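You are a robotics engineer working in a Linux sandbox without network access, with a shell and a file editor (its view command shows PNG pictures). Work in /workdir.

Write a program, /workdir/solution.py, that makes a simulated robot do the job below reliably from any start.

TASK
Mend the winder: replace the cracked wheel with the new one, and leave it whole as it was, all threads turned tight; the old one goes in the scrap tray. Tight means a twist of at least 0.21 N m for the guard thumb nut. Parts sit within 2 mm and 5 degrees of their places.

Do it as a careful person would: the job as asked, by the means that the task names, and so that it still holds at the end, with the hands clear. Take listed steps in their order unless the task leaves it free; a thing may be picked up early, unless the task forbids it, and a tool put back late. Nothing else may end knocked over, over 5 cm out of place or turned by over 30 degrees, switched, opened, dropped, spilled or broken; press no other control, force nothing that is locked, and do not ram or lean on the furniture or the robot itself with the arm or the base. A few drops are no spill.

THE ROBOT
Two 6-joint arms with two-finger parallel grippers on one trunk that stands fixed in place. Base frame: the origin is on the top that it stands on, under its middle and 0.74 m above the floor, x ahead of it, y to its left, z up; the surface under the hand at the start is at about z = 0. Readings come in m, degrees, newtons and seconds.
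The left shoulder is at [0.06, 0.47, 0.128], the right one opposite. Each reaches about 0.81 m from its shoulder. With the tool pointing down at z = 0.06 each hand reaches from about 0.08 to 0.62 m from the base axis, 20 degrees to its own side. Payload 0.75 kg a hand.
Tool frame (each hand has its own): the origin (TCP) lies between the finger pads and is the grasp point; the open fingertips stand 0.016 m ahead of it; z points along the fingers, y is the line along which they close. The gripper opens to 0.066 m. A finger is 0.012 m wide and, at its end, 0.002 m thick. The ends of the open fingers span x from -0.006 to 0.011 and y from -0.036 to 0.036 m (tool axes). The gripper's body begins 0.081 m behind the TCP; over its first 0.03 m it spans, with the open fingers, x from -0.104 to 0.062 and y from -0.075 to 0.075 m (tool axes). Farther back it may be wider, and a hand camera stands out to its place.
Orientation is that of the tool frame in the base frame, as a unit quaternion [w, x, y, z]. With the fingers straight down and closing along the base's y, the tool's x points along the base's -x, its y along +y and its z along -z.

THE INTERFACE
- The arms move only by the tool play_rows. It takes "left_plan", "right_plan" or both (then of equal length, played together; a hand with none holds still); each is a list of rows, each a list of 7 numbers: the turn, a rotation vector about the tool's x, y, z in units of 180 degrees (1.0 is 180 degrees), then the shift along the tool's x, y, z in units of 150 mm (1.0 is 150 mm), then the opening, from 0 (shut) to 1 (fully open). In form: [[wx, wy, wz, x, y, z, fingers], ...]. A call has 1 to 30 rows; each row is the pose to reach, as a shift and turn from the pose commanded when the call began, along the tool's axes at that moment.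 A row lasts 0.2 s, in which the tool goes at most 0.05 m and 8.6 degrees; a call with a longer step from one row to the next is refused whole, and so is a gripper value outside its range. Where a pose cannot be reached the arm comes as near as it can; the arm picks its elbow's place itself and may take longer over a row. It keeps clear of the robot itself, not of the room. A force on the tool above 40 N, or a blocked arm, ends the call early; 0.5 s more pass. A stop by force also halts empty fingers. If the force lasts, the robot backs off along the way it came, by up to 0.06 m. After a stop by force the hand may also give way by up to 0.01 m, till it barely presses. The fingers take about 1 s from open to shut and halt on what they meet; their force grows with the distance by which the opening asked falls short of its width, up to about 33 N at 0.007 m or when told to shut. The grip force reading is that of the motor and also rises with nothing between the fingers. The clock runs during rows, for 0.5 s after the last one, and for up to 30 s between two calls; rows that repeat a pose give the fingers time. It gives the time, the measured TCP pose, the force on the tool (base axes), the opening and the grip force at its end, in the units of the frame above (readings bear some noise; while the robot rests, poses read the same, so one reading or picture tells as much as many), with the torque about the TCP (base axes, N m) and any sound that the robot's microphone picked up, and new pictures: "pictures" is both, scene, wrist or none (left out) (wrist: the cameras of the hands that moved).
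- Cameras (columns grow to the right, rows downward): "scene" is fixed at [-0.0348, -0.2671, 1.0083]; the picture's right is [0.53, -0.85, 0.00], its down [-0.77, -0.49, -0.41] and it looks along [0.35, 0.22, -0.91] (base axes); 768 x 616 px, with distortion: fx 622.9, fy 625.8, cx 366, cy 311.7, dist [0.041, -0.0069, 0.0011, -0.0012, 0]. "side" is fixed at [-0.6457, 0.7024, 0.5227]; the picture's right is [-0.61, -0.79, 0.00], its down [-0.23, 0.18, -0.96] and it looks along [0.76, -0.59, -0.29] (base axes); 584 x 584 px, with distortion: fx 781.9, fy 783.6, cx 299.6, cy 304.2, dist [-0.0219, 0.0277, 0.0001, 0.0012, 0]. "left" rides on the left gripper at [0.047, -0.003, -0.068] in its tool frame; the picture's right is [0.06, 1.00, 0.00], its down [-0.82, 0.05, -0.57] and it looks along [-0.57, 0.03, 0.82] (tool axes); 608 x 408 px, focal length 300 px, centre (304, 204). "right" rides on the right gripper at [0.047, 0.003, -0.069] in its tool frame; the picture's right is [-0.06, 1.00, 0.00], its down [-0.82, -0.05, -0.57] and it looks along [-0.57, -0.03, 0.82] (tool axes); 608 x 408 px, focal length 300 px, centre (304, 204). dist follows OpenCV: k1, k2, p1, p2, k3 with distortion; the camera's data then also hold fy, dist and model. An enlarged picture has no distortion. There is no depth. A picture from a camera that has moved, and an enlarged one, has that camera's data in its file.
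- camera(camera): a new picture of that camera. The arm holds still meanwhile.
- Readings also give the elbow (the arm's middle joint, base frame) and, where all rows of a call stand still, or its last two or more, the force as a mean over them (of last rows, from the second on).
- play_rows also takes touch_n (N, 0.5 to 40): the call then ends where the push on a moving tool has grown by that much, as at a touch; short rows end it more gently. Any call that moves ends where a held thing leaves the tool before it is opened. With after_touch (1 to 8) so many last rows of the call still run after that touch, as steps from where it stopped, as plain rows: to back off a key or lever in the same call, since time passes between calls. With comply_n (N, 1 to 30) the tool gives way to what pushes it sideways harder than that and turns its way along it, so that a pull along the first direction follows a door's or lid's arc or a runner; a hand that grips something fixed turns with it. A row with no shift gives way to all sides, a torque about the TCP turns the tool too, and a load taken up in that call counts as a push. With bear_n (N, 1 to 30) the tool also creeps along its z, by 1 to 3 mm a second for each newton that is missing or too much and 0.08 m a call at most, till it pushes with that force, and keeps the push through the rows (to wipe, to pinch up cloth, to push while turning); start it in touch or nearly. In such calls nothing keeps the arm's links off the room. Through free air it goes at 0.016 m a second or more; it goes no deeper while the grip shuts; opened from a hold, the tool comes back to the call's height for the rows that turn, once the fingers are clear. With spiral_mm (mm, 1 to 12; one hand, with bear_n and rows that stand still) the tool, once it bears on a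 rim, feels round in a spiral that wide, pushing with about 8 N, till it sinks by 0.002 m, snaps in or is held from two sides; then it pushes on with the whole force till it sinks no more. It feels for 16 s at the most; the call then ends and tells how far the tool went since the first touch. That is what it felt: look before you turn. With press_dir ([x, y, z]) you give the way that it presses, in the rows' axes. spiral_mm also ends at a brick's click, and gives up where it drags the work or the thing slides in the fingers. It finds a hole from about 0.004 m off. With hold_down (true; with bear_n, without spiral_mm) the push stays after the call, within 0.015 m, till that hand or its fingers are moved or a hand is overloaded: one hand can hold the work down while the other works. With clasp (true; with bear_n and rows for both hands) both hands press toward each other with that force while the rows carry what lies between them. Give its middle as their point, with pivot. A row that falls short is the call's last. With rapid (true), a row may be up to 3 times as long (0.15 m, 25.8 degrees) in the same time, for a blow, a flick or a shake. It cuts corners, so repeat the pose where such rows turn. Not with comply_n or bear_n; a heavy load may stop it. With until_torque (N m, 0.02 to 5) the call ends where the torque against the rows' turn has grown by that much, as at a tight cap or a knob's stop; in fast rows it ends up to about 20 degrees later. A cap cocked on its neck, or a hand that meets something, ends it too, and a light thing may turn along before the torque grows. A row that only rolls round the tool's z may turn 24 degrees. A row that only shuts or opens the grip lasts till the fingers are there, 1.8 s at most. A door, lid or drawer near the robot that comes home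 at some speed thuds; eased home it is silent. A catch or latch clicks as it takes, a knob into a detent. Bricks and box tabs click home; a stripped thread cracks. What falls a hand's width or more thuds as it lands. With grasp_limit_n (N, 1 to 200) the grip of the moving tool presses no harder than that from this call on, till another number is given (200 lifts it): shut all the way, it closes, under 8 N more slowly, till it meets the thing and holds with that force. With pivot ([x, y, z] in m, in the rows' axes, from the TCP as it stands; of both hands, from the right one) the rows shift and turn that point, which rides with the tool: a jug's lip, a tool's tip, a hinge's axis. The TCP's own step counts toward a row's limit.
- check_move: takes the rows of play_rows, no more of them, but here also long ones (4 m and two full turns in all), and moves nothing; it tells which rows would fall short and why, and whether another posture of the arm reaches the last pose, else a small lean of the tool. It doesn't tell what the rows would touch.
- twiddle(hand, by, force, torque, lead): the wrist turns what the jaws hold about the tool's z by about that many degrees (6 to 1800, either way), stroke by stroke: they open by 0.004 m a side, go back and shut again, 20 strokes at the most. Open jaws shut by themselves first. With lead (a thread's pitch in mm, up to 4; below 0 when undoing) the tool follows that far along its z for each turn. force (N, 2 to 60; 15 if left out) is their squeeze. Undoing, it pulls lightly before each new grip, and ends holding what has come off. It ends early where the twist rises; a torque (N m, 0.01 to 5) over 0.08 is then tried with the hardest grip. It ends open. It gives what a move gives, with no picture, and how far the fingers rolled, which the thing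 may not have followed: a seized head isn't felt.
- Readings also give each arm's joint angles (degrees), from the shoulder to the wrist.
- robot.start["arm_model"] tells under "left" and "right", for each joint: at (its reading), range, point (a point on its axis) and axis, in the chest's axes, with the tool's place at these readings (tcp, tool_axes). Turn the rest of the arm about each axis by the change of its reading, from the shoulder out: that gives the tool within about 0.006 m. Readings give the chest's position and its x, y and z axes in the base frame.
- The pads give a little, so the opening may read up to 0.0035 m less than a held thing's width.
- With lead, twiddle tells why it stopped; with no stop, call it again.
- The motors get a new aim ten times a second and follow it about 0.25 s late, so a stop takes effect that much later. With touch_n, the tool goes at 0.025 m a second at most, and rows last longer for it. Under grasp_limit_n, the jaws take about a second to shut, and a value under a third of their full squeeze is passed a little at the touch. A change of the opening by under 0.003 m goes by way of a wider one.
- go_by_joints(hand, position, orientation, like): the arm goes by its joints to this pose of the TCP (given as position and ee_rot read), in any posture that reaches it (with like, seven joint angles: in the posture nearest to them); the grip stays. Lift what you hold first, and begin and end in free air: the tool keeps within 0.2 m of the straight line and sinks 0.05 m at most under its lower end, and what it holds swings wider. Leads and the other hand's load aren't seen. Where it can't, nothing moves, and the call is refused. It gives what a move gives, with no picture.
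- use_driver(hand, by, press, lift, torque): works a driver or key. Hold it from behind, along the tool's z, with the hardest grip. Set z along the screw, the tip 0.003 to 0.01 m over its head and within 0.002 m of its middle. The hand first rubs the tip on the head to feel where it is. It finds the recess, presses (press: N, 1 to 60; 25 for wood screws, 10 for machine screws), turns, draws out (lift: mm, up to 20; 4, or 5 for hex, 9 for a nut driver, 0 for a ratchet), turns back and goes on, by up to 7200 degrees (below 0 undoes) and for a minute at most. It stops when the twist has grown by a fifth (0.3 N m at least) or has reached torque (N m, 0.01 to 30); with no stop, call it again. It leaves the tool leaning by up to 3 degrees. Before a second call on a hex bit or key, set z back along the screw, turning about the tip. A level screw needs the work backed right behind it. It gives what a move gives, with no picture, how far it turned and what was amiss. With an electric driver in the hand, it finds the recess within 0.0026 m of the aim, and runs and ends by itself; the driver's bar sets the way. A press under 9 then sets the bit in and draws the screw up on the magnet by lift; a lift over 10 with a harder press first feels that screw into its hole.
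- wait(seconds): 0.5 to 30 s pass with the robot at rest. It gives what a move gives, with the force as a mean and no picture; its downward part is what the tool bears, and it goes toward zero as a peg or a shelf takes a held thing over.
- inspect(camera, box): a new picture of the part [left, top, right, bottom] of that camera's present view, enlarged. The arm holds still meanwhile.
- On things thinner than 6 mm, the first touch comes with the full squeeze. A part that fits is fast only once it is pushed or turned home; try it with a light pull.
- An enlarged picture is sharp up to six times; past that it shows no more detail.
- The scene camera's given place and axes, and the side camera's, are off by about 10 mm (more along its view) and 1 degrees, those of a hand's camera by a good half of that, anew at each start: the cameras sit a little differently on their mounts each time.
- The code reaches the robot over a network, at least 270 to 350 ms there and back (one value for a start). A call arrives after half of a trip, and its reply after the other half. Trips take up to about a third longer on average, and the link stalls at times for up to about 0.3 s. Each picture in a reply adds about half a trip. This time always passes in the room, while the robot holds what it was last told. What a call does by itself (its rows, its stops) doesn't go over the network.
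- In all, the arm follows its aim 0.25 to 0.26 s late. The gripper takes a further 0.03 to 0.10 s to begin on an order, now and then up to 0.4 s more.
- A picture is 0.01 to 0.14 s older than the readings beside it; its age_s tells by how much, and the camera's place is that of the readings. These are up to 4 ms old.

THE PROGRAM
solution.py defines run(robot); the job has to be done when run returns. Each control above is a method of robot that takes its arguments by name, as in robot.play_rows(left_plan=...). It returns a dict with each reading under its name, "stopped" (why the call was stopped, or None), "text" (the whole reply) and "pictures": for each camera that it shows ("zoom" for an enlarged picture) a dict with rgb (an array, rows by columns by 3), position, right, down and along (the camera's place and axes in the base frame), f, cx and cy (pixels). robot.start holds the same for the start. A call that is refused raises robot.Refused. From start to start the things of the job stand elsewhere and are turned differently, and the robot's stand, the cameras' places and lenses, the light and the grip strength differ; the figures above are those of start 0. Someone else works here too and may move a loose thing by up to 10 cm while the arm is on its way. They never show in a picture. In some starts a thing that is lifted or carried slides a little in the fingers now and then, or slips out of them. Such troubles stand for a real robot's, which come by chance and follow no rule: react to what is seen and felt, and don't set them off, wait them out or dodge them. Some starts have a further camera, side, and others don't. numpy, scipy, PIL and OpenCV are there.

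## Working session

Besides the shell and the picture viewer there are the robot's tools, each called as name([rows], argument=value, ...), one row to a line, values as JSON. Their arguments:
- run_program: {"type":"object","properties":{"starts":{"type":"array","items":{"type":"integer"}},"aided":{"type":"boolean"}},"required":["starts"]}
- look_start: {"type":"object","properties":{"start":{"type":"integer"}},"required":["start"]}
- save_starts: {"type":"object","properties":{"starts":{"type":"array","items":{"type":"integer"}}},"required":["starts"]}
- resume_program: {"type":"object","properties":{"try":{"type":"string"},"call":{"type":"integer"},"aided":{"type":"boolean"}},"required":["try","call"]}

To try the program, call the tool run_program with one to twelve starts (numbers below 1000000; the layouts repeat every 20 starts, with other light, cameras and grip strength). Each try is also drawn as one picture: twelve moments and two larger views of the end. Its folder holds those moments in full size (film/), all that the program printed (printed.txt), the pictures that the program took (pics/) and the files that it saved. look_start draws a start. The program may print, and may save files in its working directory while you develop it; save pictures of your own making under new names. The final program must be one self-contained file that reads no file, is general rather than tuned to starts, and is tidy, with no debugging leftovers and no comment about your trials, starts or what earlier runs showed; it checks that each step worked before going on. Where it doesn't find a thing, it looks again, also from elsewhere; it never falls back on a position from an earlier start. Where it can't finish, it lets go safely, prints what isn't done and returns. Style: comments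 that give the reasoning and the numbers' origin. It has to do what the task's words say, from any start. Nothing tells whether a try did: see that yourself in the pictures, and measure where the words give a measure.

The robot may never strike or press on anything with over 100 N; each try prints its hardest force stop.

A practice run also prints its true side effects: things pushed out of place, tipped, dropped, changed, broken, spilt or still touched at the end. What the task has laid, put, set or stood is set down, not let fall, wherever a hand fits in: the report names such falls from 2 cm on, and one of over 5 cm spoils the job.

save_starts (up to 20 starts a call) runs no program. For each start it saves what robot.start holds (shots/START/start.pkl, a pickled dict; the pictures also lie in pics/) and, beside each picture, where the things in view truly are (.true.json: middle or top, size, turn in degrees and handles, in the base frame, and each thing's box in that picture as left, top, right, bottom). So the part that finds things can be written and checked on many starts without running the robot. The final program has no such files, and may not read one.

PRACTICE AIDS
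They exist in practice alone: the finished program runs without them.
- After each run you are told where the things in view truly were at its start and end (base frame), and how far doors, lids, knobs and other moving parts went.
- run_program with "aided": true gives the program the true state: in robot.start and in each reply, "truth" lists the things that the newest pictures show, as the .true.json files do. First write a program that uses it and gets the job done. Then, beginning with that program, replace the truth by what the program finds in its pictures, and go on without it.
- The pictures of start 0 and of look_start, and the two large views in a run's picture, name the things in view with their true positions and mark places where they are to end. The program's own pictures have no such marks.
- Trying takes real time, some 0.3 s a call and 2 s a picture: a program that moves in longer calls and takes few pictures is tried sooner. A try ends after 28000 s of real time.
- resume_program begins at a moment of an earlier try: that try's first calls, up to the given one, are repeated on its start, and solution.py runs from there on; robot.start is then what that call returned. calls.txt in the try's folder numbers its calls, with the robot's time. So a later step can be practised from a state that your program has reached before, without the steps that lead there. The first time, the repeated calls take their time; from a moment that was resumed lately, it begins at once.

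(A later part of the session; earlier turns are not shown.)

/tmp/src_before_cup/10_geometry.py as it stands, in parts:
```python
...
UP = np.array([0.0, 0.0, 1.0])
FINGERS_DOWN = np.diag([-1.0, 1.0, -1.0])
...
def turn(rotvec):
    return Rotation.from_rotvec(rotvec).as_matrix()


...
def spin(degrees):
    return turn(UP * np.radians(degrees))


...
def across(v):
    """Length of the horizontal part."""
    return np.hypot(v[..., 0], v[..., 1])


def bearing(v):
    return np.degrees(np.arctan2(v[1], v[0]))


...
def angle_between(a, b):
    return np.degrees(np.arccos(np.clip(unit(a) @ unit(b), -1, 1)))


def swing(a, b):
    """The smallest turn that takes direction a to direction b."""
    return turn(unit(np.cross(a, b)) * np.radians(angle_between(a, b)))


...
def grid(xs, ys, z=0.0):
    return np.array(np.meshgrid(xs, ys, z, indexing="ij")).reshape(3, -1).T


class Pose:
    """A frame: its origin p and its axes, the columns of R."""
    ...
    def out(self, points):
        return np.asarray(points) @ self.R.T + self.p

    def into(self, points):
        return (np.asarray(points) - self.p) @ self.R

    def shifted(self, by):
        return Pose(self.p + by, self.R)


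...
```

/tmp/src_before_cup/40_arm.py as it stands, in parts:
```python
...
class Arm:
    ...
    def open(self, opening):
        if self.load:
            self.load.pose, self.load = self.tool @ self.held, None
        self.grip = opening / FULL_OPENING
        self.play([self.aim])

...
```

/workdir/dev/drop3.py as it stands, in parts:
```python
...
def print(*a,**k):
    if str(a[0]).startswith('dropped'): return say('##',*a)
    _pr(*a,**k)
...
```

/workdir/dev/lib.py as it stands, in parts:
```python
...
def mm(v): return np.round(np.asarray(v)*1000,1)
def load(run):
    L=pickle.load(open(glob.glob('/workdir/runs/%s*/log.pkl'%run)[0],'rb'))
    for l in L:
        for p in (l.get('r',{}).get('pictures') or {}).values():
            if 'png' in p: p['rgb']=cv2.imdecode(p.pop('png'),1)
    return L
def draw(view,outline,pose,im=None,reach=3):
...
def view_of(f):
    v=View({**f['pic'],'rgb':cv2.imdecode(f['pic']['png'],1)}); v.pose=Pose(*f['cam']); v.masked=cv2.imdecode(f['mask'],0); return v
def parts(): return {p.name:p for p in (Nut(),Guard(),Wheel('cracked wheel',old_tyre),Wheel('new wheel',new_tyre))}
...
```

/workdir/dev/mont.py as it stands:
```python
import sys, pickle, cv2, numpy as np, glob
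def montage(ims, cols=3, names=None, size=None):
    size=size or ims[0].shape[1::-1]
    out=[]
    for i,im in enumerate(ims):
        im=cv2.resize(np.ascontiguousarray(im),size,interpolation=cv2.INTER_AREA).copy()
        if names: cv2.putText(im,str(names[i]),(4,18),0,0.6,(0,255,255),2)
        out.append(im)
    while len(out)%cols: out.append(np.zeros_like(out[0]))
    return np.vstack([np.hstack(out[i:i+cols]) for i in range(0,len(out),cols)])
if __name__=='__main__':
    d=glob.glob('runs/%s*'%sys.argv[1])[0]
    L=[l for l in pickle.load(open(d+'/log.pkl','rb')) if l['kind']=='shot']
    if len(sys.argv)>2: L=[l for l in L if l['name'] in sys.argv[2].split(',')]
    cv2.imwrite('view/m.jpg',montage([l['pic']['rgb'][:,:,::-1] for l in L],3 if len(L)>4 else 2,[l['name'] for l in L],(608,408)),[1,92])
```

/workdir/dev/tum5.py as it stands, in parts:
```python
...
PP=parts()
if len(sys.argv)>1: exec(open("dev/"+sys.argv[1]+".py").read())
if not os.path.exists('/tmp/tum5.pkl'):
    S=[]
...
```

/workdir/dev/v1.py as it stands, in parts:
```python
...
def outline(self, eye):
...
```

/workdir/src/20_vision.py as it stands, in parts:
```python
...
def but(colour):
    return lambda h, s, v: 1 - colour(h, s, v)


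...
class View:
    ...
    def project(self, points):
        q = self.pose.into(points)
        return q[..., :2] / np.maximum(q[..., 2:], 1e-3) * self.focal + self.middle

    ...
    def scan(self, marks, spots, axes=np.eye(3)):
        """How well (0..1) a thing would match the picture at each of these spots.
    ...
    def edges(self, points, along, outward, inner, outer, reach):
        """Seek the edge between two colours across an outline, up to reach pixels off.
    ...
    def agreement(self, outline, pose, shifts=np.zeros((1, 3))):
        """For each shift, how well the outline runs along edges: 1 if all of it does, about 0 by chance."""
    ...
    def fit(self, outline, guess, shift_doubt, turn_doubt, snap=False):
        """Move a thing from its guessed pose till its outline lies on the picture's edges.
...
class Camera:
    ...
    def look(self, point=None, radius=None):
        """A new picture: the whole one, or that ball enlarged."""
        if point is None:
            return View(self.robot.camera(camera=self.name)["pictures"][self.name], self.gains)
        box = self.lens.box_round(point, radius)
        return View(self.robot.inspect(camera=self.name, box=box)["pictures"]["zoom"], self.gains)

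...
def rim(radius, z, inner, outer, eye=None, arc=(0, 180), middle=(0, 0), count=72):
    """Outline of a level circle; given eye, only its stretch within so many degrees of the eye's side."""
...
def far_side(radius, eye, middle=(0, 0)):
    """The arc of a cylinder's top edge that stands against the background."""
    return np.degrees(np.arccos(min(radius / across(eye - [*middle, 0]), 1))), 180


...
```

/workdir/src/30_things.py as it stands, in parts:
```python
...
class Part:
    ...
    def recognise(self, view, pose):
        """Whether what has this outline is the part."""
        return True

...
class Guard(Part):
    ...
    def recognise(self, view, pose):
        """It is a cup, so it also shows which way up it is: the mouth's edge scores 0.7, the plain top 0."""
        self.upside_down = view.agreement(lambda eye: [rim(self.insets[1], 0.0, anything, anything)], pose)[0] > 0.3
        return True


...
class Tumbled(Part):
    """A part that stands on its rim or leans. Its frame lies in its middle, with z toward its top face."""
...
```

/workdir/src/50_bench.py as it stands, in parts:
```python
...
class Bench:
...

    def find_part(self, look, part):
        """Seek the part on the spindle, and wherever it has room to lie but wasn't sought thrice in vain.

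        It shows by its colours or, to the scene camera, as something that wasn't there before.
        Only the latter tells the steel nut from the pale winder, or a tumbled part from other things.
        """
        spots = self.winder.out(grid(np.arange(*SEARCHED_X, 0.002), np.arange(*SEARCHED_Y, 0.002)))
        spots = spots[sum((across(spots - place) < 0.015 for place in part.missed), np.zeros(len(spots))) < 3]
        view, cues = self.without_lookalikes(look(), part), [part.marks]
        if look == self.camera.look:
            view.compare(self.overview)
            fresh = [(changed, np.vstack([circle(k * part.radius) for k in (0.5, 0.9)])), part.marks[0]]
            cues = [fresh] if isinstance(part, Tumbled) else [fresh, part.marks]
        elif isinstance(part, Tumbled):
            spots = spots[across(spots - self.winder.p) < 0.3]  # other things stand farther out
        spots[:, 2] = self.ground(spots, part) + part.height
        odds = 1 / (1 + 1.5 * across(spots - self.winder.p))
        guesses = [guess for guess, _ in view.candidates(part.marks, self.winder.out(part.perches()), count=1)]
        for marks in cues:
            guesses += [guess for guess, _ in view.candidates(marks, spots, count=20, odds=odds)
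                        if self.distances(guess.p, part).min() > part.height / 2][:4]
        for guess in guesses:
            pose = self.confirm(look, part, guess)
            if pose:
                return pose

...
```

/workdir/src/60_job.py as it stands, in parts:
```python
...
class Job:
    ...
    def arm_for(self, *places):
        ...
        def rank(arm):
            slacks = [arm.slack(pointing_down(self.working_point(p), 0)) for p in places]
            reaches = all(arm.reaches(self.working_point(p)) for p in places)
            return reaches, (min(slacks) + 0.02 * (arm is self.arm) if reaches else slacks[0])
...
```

```bash
cd /workdir && cat > dev/tum5show.py <<'EOF'
import sys; args=sys.argv[2:]; sys.argv=sys.argv[:2] if sys.argv[1]!='-' else sys.argv[:1]
from tum5 import *
R=pickle.load(open('/tmp/tum5res.pkl','rb')); ims=[]; names=[]
for a in args:
    for s,r in zip(U,R):
        if '%s:%d'%(s['run'][-3:],s['n'])==a:
            v=view_of(s); ims.append(draw(v,Tumbled(PP[s['part']]).outline,Pose(*r[0])) if r else v.rgb[:,:,::-1].astype(np.uint8)); names.append(a)
cv2.imwrite('view/m.jpg',montage(ims,4 if len(ims)>9 else 3,names,(456,306)),[1,90])
EOF
python3 dev/tum5show.py v1 198:239 198:249 198:384 175:142 175:136 186:177 190:183 192:176 190:464 188:301 192:456 178:294
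```

```text
(no output)
```

View /workdir/view/m.jpg

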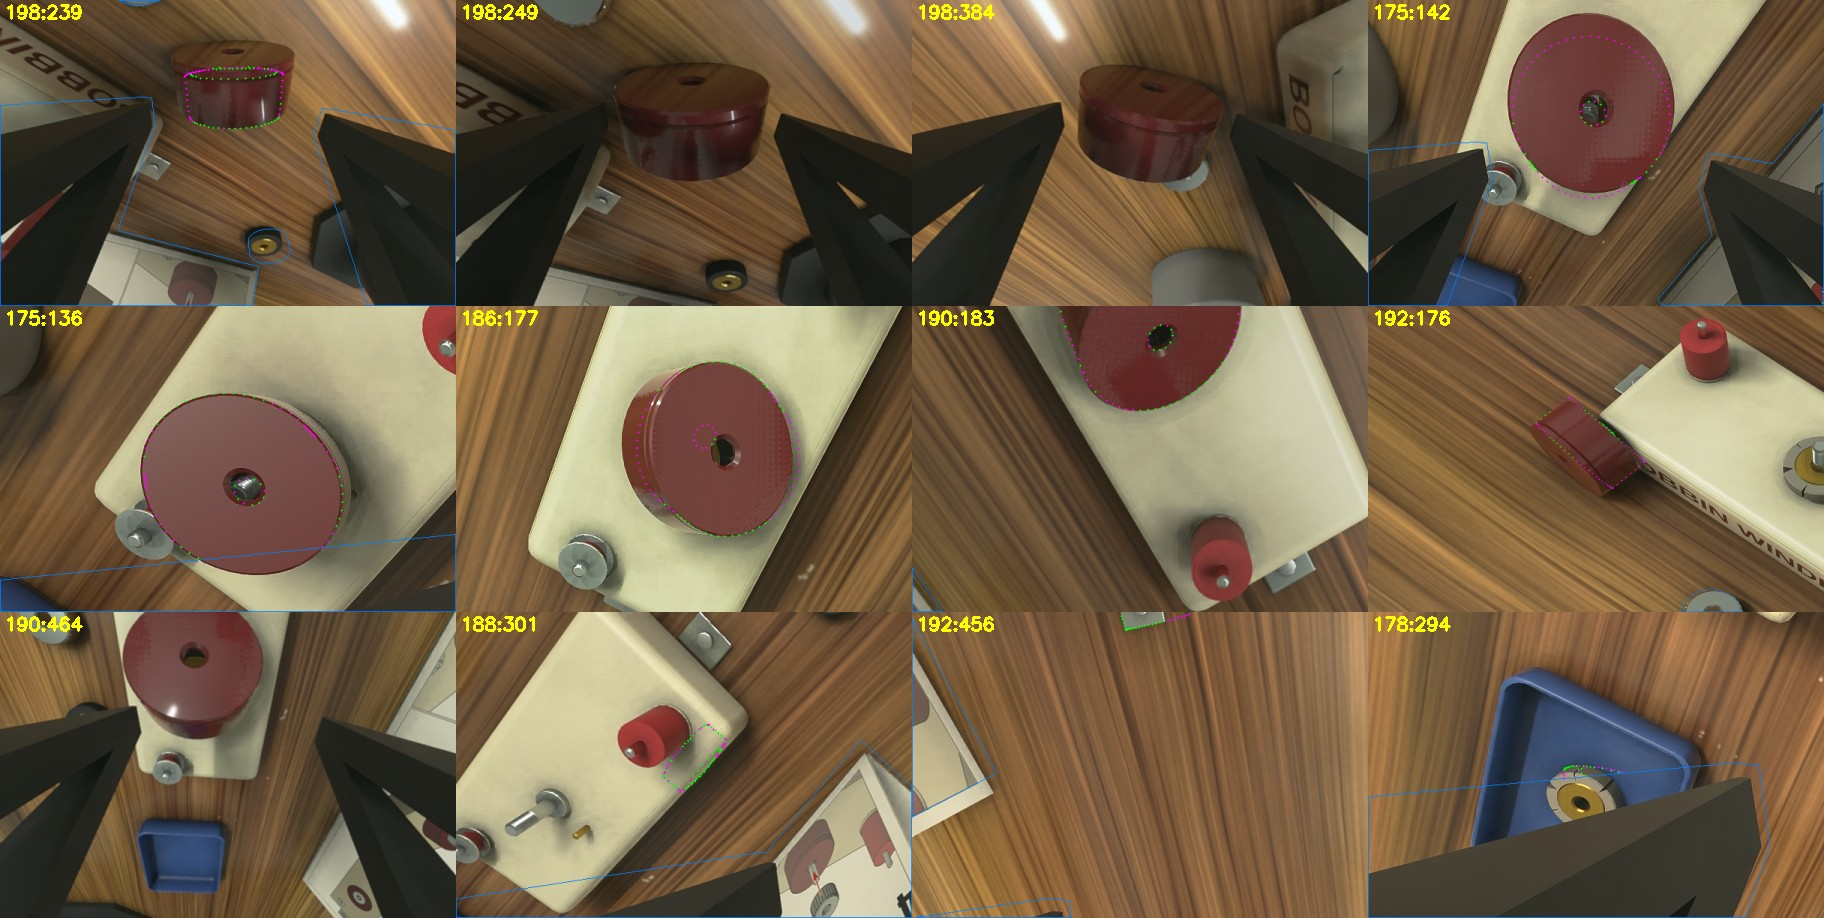

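```bash
cd /workdir && cat > dev/v2.py <<'EOF'
import lib; from lib import *
def slopes(view,b):
    slope = (gaussian_filter(view.rgb, (b, b, 0), (0, 1, 0)) + 1j * gaussian_filter(view.rgb, (b, b, 0), (1, 0, 0)))*b/1.5
    view.slopes=(slope ** 2).sum(2) / ((abs(slope) ** 2).sum(2) + 20)
def make_out(self, look, guess):
        view, alike = look(guess.p, 0.1), self.part.insets[0] == self.part.insets[1]
        def best(poses, shifts, count):
            found = []
            for pose in poses:
                band = rim(self.radius, 0, anything, anything, pose.into(view.pose.p), (0, 60), count=24)[0]
                colour = view.scan([(self.part.colour, band)], pose.p + shifts, pose.R)
                likely = colour >= min(0.6, colour.max())
                score = view.agreement(self.outline, pose, shifts[likely]) * colour[likely]
                score -= 0.01 * np.linalg.norm((pose.p + shifts[likely] - guess.p) / [0.01, 0.01, 0.004], axis=1)
                score -= 0.08 * min(3 * abs(pose.R[2, 2]), 1)  # it can lean only against something
                found.append((score.max(), pose.shifted(shifts[likely][score.argmax()])))
            return sorted(found, key=lambda scored: -scored[0])[:count]
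        px=self.radius*view.focal[0]/np.linalg.norm(guess.p-view.pose.p)
        slopes(view,max(px/25,1.5))
        sight, coarse, fine = swing(UP, guess.p - view.pose.p), np.linspace(-0.8, 0.8, 17)*self.radius, np.linspace(-0.001, 0.001, 5)*self.radius/0.015
        found = best([Pose(guess.p, spin(yaw) @ turn([0, np.radians(tilt), 0]))
                      for yaw, tilt, _ in grid(range(0, 180 if alike else 360, 15), range(15, 166, 25))],
                     grid(coarse, coarse, np.linspace(-0.024,0.024,5)) @ sight.T, 12)
        slopes(view,1.5)
        poses=[view.fit(self.outline,view.fit(self.outline,pose,0.002,10)[0],0.002,10)[0] for _,pose in found]
        poses+=[view.fit(self.outline,pose@Pose(R=FINGERS_DOWN),0.002,10)[0] for pose in poses if not alike]
        score, pose = best(poses,np.zeros((1,3)),1)[0]
        self.share=score
        if score > (0.25 if np.linalg.norm(guess.p - view.pose.p) < 0.2 else 0.35):
            return pose
Tumbled.make_out=make_out
EOF
time python3 dev/tum5.py v2 2>&1 | tail -8
```

```text
guard 105 bad 55 175:136 t37/25 [9,-3,-6] 0.64; 175:142 t30/25 [2,3,7] 0.26; 175:144 t140/25 [-1,1,3] 0.29; 175:160 t30/25 [4,-12,-17] 0.52; 175:161 t41/25 [6,-4,-5] 0.46; 175:194 t14/25 [4,1,-1] 0.42; 175:196 t12/25 [3,0,-2] 0.43; 175:238 t45/25 [1,1,2] 0.42; 175:254 t36/25 [7,-4,-6] 0.68; 186:154 t36/39 [4,0,-14] 0.52; 186:165 t33/39 [1,-3,6] 0.36; 186:173 t118/39 [3,-1,1] 0.39; 186:177 none; 186:178 t13/39 [2,-1,-9] 0.35; 186:184 none; 186:187 t15/39 [-3,-6,-29] 0.41; 186:189 t13/39 [1,-3,5] 0.43; 186:190 t17/39 [3,-3,6] 0.46; 186:234 t48/39 [-3,-21,-22] 0.40; 186:246 none; 186:279 t40/39 [-29,-16,-2] 0.44; 186:321 t35/39 [3,-4,-18] 0.39; 186:394 t3/39 [1,0,6] 0.42; 186:468 t17/39 [2,-2,6] 0.44; 190:164 none; 190:176 none; 190:180 t21/44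 [-1,0,5] 0.41; 190:183 t23/44 [-1,-3,-16] 0.44; 190:190 t41/44 [-3,-4,-15] 0.37; 190:238 t14/44 [1,-1,-4] 0.34; 190:261 t139/44 [4,-3,-1] 0.37; 190:281 t12/44 [-4,-5,12] 0.49; 190:412 t40/44 [2,-9,-9] 0.45; 190:419 t23/44 [-2,2,11] 0.39; 190:476 t10/44 [0,1,0] 0.44; 190:490 t96/44 [2,4,-1] 0.27; 190:498 t15/44 [-2,-1,0] 0.32; 190:518 none; 191:136 t38/162 [7,-1,2] 0.42; 191:137 t36/162 [6,-1,0] 0.39; 191:138 t37/162 [6,-2,-1] 0.49; 191:141 t138/162 [7,5,6] 0.36; 191:146 t29/162 [-4,-5,-9] 0.64; 191:151 t32/162 [-3,-5,-8] 0.76; 191:161 t39/162 [-1,-4,-5] 0.76; 191:167 t45/162 [0,-3,-5] 0.72; 192:173 t106/90 [9,5,-12] 0.35; 198:158 t36/36 [0,-3,13] 0.52; 198:161 none; 198:174 t38/36 [-6,-4,-10] 0.43; 198:175 none; 198:198 t2/36 [1,-2,-3] 0.30; 198:364 t91/90 [-6,2,-15] 0.45; 198:365 t91/90 [-6,1,-15] 0.46; 198:366 t91/90 [-6,2,-17] 0.48
  false [] of 6  true scores [0.2599 0.3328 0.4407]
cracked wheel 19 bad 6 191:318 t90/90 [8,2,-7] 0.57; 191:324 t90/90 [7,3,-4] 0.57; 192:315 t137/43 [2,-2,-7] 0.60; 192:465 t42/43 [-1,-2,-11] 0.51; 192:478 t38/43 [-4,-1,-26] 0.31; 192:543 t42/43 [-3,-2,-9] 0.27
  false ['188:301 0.37', '188:310 0.55', '188:311 0.41', '188:312 0.52'] of 23  true scores [0.2723 0.2831 0.4898]
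new wheel 12 bad 7 190:779 t96/90 [-4,6,-17] 0.38; 190:788 t90/90 [7,-2,-2] 0.61; 190:793 t90/90 [7,-1,-2] 0.68; 190:803 t95/90 [7,-1,0] 0.57; 190:807 t95/90 [6,-1,0] 0.49; 198:662 t86/90 [5,-16,-7] 0.54; 198:665 t88/90 [3,-13,1] 0.74
  false ['178:204 0.72', '178:209 0.65', '178:214 0.55', '178:227 0.63', '178:234 0.64', '178:239 0.57', '178:251 0.58', '188:428 0.70'] of 29  true scores [0.3833 0.47   0.6433]
time 1.5982365727424621
real	2m26.869s
user	4m47.395s
sys	0m1.366s
```

```bash
cd /workdir && cat > /tmp/t5.py <<'EOF'
import sys; sys.path.insert(0,'/workdir/dev'); sys.argv=['x','v1']
from tum5 import *
for a in ('175:142','186:177'):
  s=[s for s in U if '%s:%d'%(s['run'][-3:],s['n'])==a][0]; v=view_of(s); sh=Tumbled(PP['guard'])
  print(a,'guess err',mm(s['g']-s['true']),'dist',np.linalg.norm(v.pose.p-s['g']),v.focal)
  for yaw in range(0,360,45):
    pose=Pose(s['g'], spin(yaw) @ turn([0, np.radians(25), 0])); o=''
    for d,t in ((0.008,20),(0.008,20),(0.004,10)):
        pose,share=v.fit(sh.outline,pose,d,t); o+=' | %.2f t%.0f y%.0f %s'%(share,angle_between(pose.R[:,2],UP),bearing(pose.R[:,2]),mm(pose.p-s['true']).round())
    print(yaw,o)
EOF
python3 /tmp/t5.py
```

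```text
175:142 guess err [  8.8  -9.5 -14.8] dist 0.1468269535559204 [429.8 429.8]
0  | 0.08 t16 y42 [ -0.  -4. -17.] | 0.11 t13 y54 [  1.  -1. -15.] | 0.08 t11 y46 [  1.  -3. -15.]
45  | 0.07 t24 y58 [ -0.  -6. -16.] | 0.10 t25 y60 [ -0.  -6. -16.] | 0.16 t27 y53 [ -1.  -6. -15.]
90  | 0.10 t36 y96 [  3.  -9. -16.] | 0.18 t37 y91 [  3.  -8. -15.] | 0.14 t35 y92 [  2.  -9. -15.]
135  | 0.24 t31 y120 [  5.  -7. -11.] | 0.28 t24 y118 [ 4. -2. -7.] | 0.49 t21 y98 [ 1. -0. -2.]
180  | 0.16 t23 y153 [  8.  -3. -14.] | 0.08 t21 y171 [  6.  -1. -14.] | 0.16 t24 y172 [  6.  -0. -14.]
225  | 0.12 t32 y-119 [  6.   2. -19.] | 0.16 t20 y-163 [  5.   0. -19.] | 0.16 t19 y-161 [  6.  -1. -18.]
270  | 0.09 t24 y-115 [  5.   1. -20.] | 0.16 t14 y-160 [  3.   1. -17.] | 0.16 t20 y-142 [  4.  -0. -16.]
315  | 0.08 t16 y-30 [  1.  -1. -18.] | 0.20 t19 y-25 [  0.  -0. -22.] | 0.20 t20 y-19 [ -1.  -1. -21.]
186:177 guess err [ -8.  -9. -13.] dist 0.353212975901202 [1093.7 1093.7]
0  | 0.31 t10 y32 [  1.  -3. -15.] | 0.10 t24 y-162 [  2.  -3. -14.] | 0.41 t16 y-95 [  2.  -4. -15.]
45  | 0.25 t34 y44 [ -3.  -6. -13.] | 0.40 t22 y62 [  1.  -4. -12.] | 0.40 t25 y62 [  0.  -4. -10.]
90  | 0.38 t8 y16 [  0.  -3. -13.] | 0.17 t14 y58 [  1.  -4. -13.] | 0.42 t11 y56 [  2.  -2. -13.]
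135  | 0.09 t25 y116 [ -3.  -9. -14.] | 0.41 t23 y112 [  2.  -5. -16.] | 0.44 t25 y112 [  2.  -5. -17.]
180  | 0.33 t16 y-75 [  1.  -4. -14.] | 0.40 t22 y99 [  2.  -5. -14.] | 0.40 t25 y105 [  2.  -5. -14.]
225  | 0.28 t14 y-109 [  1.  -4. -16.] | 0.25 t8 y48 [  1.  -3. -15.] | 0.40 t7 y-3 [  1.  -4. -16.]
270  | 0.38 t16 y-78 [  1.  -4. -14.] | 0.15 t10 y-114 [  3.   2. -15.] | 0.32 t29 y58 [ -0.  -5. -11.]
315  | 0.10 t26 y-17 [ -3.  -6. -13.] | 0.35 t12 y54 [  1.  -2. -14.] | 0.23 t7 y42 [  1.  -3. -13.]
```

```bash
cd /workdir && cat > /tmp/t5.py <<'EOF'
import sys; sys.path.insert(0,'/workdir/dev'); sys.argv=['x','v1']
from tum5 import *
a='175:142'
s=[s for s in U if '%s:%d'%(s['run'][-3:],s['n'])==a][0]; v=view_of(s); sh=Tumbled(PP['guard'])
pose=Pose(s['g'], spin(90) @ turn([0, np.radians(25), 0]))
for p,t,n,i,o in sh.outline(pose.into(v.pose.p)):
    e,nn,seen,found=v.edges(pose.out(p),t@pose.R.T,n@pose.R.T,i,o,58)
    print(len(p),seen.sum(),found.sum(),((v.project(pose.out(p))-e)*nn).sum(1).round()[found][::3])
print(pose.into(v.pose.p))
EOF
python3 /tmp/t5.py
```

```text
60 60 60 [-34. -44. -52. -53. -48. -39. -29. -18.  -9.  -1.   5.   9.  11.  11.  10.   6.   2.  -5. -13. -23.]
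12 12 12 [ 11. -18.  22.  23.]
[-0.0191  0.0216  0.144 ]
```

```bash
cd /workdir && cat > dev/v3.py <<'EOF'
import lib; from lib import *
def g_outline(self, eye):
    near = far_side(self.radius, eye)[0]
    sideways = np.cross(UP, eye)
    lip = rim(self.radius, -0.0005, red, but(red), eye, (near, 180), count=90)
    if near < 20:
        return [rim(self.radius, -0.0005, red, but(red), count=90)]
    return [lip, rim(0.028, -0.0255, red, but(red), eye, (0, near - 10), count=60)]
def make_out(self, look, guess):
    view = look(guess.p, 2.2 * self.radius)
    found=[]
    for doubt in (0.003, 0.006):
        pose, share = view.fit(self.outline, Pose(guess.p), doubt, 1.5, snap=True)
        found.append((share,pose))
        if share>0.8: break
    else:
        for yaw in range(0,360,60):
            pose=Pose(guess.p, spin(yaw) @ turn([0, 0.5, 0]))
            for doubt in (0.008,0.004):
                pose,share=view.fit(self.outline,pose,doubt,15)
            found.append((share-0.15,pose))
    share,pose=max(found,key=lambda x:x[0]); self.share=share
    if share>0.45 and self.recognise(view,pose): return pose
EOF
cat > dev/flat2.py <<'EOF'
from v3 import *
from multiprocessing import Pool
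import sys
PP=parts(); pos,neg=pickle.load(open('/tmp/flatset.pkl','rb'))
if 'new' in sys.argv: Guard.outline=g_outline
def one(f):
    v=view_of(f); P=PP[f['kind']]; pose,share=v.fit(P.outline,Pose(f['guess'][0]),0.003,1.5,snap=True)
    return share,pose.p-f['W'][0]-f['truth'][0],np.linalg.norm(v.pose.p-pose.p),P.recognise(v,pose) and not P.upside_down
if __name__=='__main__':
  for k in sys.argv[1].split(','):
    F=[f for f in pos if f['kind'].startswith(k)][::2]
    with Pool(2) as p: R=p.map(one,F,8)
    for name,sel in (('close',lambda r:r[2]<0.12),('hover',lambda r:0.12<=r[2]<0.5),('scene',lambda r:r[2]>=0.5)):
        X=[r for r in R if sel(r)]; e=np.array([r[1] for r in X if r[0]>0.5])
        print(k,name,len(X),'share',np.percentile([r[0] for r in X],[0,2,10,50]).round(2),'xy',mm(np.percentile(across(e),[50,90,100])),'z',mm(np.percentile(e[:,2],[0,10,50,90,100])),'unrec',sum(not r[3] for r in X))
EOF
python3 dev/flat2.py guard,cracked,new_; python3 dev/flat2.py guard new
```

```text
guard close 160 share [0.64 0.7  0.78 0.92] xy [0.5 2.3 4.1] z [-1.2 -0.3  0.2  0.8  2.1] unrec 0
guard hover 113 share [0.63 0.73 0.79 0.94] xy [0.8 2.4 7.3] z [-2.8 -1.  -0.   1.   1.9] unrec 0
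guard scene 13 share [0.53 0.53 0.54 0.77] xy [3.4 6.3 6.7] z [-1.2 -1.  -0.5  1.7  2.6] unrec 0
cracked close 144 share [0.57 0.6  0.69 0.85] xy [0.7 2.3 6. ] z [-5.  -1.6 -0.2  0.3  2.2] unrec 0
cracked hover 117 share [0.52 0.68 0.76 0.82] xy [1.  3.  5.3] z [-5.2 -2.3 -0.4  0.3  1.5] unrec 0
cracked scene 25 share [0.05 0.05 0.56 0.79] xy [3.4 5.6 7.9] z [-7.8 -4.  -2.7  2.3  6.1] unrec 0
guard close 160 share [0.48 0.58 0.66 0.74] xy [0.5 2.4 4.1] z [-1.4 -0.4  0.2  0.7  2.1] unrec 0
guard hover 113 share [0.55 0.61 0.68 0.79] xy [0.7 2.5 5.6] z [-3.  -1.2 -0.1  0.8  3. ] unrec 0
guard scene 13 share [0.38 0.39 0.39 0.56] xy [3.2 5.6 5.6] z [-1.2 -1.1  0.   2.3  2.6] unrec 0Traceback (most recent call last):
  File "/workdir/dev/flat2.py", line 15, in <module>
    print(k,name,len(X),'share',np.percentile([r[0] for r in X],[0,2,10,50]).round(2),'xy',mm(np.percentile(across(e),[50,90,100])),'z',mm(np.percentile(e[:,2],[0,10,50,90,100])),'unrec',sum(not r[3] for r in X))
                                ~~~~~~~~~~~~~^^^^^^^^^^^^^^^^^^^^^^^^^^^^^^^
    return _quantile_unchecked(
        a, q, axis, out, overwrite_input, method, keepdims, weights)
    return _ureduce(a,
                    func=_quantile_ureduce_func,
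    ...<5 lines>...
                    overwrite_input=overwrite_input,
                    method=method)
    r = func(a, **kwargs)
    result = _quantile(arr,
                       quantiles=q,
    ...<2 lines>...
                       out=out,
                       weights=wgt)
    slices_having_nans = np.isnan(arr[-1, ...])
                                  ~~~^^^^^^^^^
IndexError: index -1 is out of bounds for axis 0 with size 0
```

```bash
cd /workdir && cat > /tmp/t6.py <<'EOF'
import sys; sys.path.insert(0,'/workdir/dev')
from lib import *
pos,neg=pickle.load(open('/tmp/flatset.pkl','rb')); G=[f for f in pos if f['kind']=='guard' and f['share']>0.6][::9]
rows={}
for f in G:
    v=view_of(f); P=Pose(*f['got']); eye=P.into(v.pose.p); near=far_side(0.029,eye)[0]
    if near<25: continue
    scale=v.focal[0]/np.linalg.norm(eye)
    for name,(r,z,i,o) in dict(skirt_red=(0.028,-0.0255,red,but(red)),skirt_any=(0.028,-0.0255,anything,but(red)),lip_top=(0.029,-0.0005,red,anything),lip_low=(0.029,-0.004,red,anything)).items():
        p,t,n,_,_=rim(r,z,i,o,eye,(0,near-10),count=90)
        e,nn,seen,found=v.edges(P.out(p),t@P.R.T,n@P.R.T,i,o,6); miss=((v.project(P.out(p))-e)*nn).sum(1)
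        rows.setdefault((name,P.p[2]>0.05),[]).append((found.sum()/max(seen.sum(),1),np.median(miss[found])/scale*1000 if found.any() else np.nan,(found&(abs(miss)<max(1.2,0.0003*scale))).sum()/max(seen.sum(),1)))
for k,x in rows.items():
    x=np.array(x); print(k,len(x),'found',np.percentile(x[:,0],[10,50]).round(2),'miss mm',np.nanpercentile(x[:,1],[10,50,90]).round(2),'in place',np.percentile(x[:,2],[10,50]).round(2))
EOF
python3 /tmp/t6.py
```

```text
('skirt_red', np.True_) 37 found [0.  0.1] miss mm [1.32 1.63 1.88] in place [0. 0.]
('skirt_any', np.True_) 37 found [1. 1.] miss mm [-1.01 -0.93  0.98] in place [0. 0.]
('lip_top', np.True_) 37 found [1. 1.] miss mm [-0.    0.01  0.02] in place [0.82 1.  ]
('lip_low', np.True_) 37 found [1. 1.] miss mm [0.46 0.73 0.9 ] in place [0.   0.14]
('skirt_red', np.False_) 26 found [0.   0.13] miss mm [-0.96  1.36  1.83] in place [0. 0.]
('skirt_any', np.False_) 26 found [1. 1.] miss mm [-1.26 -0.91 -0.57] in place [0.   0.05]
('lip_top', np.False_) 26 found [1. 1.] miss mm [0.01 0.04 1.09] in place [0.29 0.65]
('lip_low', np.False_) 26 found [1. 1.] miss mm [0.46 0.79 1.12] in place [0.   0.16]
```

```bash
cd /workdir && cat > dev/tilt.py <<'EOF'
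from v3 import *
import v3,sys,time
from multiprocessing import Pool
PP=parts(); U=[s for s in pickle.load(open('/tmp/tum5.pkl','rb')) if s['label']=='tum' and not 60<s['tilt']<120]
Guard.outline=g_outline
def one(a):
    s,doubts,n=a; v=view_of(s); P=PP[s['part']]; g=s['g']+UP*P.height/2; found=[]
    for yaw in np.arange(n)*360/n:
        pose=Pose(g, spin(yaw) @ turn([0, 0.5, 0]))
        for doubt in doubts: pose,share=v.fit(P.outline,pose,doubt,15)
        found.append((share,pose))
    share,pose=max(found,key=lambda x:x[0])
    return share,abs(angle_between(pose.R[:,2],UP)-min(s['tilt'],180-s['tilt'])),np.linalg.norm(pose.out([0,0,-P.height/2])-s['true'])
if __name__=='__main__':
  for mode,doubts,n in (('b',(0.008,0.004),6),('b',(0.02,0.008,0.003),6),('ab',(0.02,0.008,0.003),6),('',(0.02,0.008,0.003),6)):
    v3.MODE=mode
    with Pool(2) as p: R=np.array(p.map(one,[(s,doubts,n) for s in U],4))
    for k in ('guard','cracked'):
        for w in ('see','find_part'):
            X=R[[s['part'].startswith(k) and s['where'].startswith(w) for s in U]]
            if len(X): print(repr(mode),doubts,k,w,len(X),'share',np.percentile(X[:,0],[10,50]).round(2),'tilt ok %.2f'%np.mean(X[:,1]<11),'pos ok %.2f'%np.mean(X[:,2]<0.008))
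EOF
python3 dev/tilt.py 2>&1 | tail -18 | cut -c1-160
```

```text
'b' (0.008, 0.004) guard see 26 share [0.7  0.95] tilt ok 0.69 pos ok 0.92
'b' (0.008, 0.004) guard find_part 61 share [0.46 0.89] tilt ok 0.82 pos ok 0.57
'b' (0.008, 0.004) cracked see 9 share [0.9  0.93] tilt ok 1.00 pos ok 1.00
'b' (0.008, 0.004) cracked find_part 4 share [0.48 0.77] tilt ok 1.00 pos ok 0.00
'b' (0.02, 0.008, 0.003) guard see 26 share [0.85 0.97] tilt ok 0.96 pos ok 1.00
'b' (0.02, 0.008, 0.003) guard find_part 61 share [0.58 0.96] tilt ok 0.95 pos ok 0.75
'b' (0.02, 0.008, 0.003) cracked see 9 share [0.88 0.93] tilt ok 1.00 pos ok 1.00
'b' (0.02, 0.008, 0.003) cracked find_part 4 share [0.69 0.88] tilt ok 1.00 pos ok 0.25
'ab' (0.02, 0.008, 0.003) guard see 26 share [0.67 0.92] tilt ok 0.85 pos ok 1.00
'ab' (0.02, 0.008, 0.003) guard find_part 61 share [0.63 0.9 ] tilt ok 0.93 pos ok 0.69
'ab' (0.02, 0.008, 0.003) cracked see 9 share [0.88 0.93] tilt ok 1.00 pos ok 1.00
'ab' (0.02, 0.008, 0.003) cracked find_part 4 share [0.69 0.88] tilt ok 1.00 pos ok 0.25
'' (0.02, 0.008, 0.003) guard see 26 share [0.89 0.98] tilt ok 0.88 pos ok 1.00
'' (0.02, 0.008, 0.003) guard find_part 61 share [0.61 0.98] tilt ok 0.84 pos ok 0.72
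'' (0.02, 0.008, 0.003) cracked see 9 share [0.88 0.93] tilt ok 1.00 pos ok 1.00
'' (0.02, 0.008, 0.003) cracked find_part 4 share [0.69 0.88] tilt ok 1.00 pos ok 0.25
```

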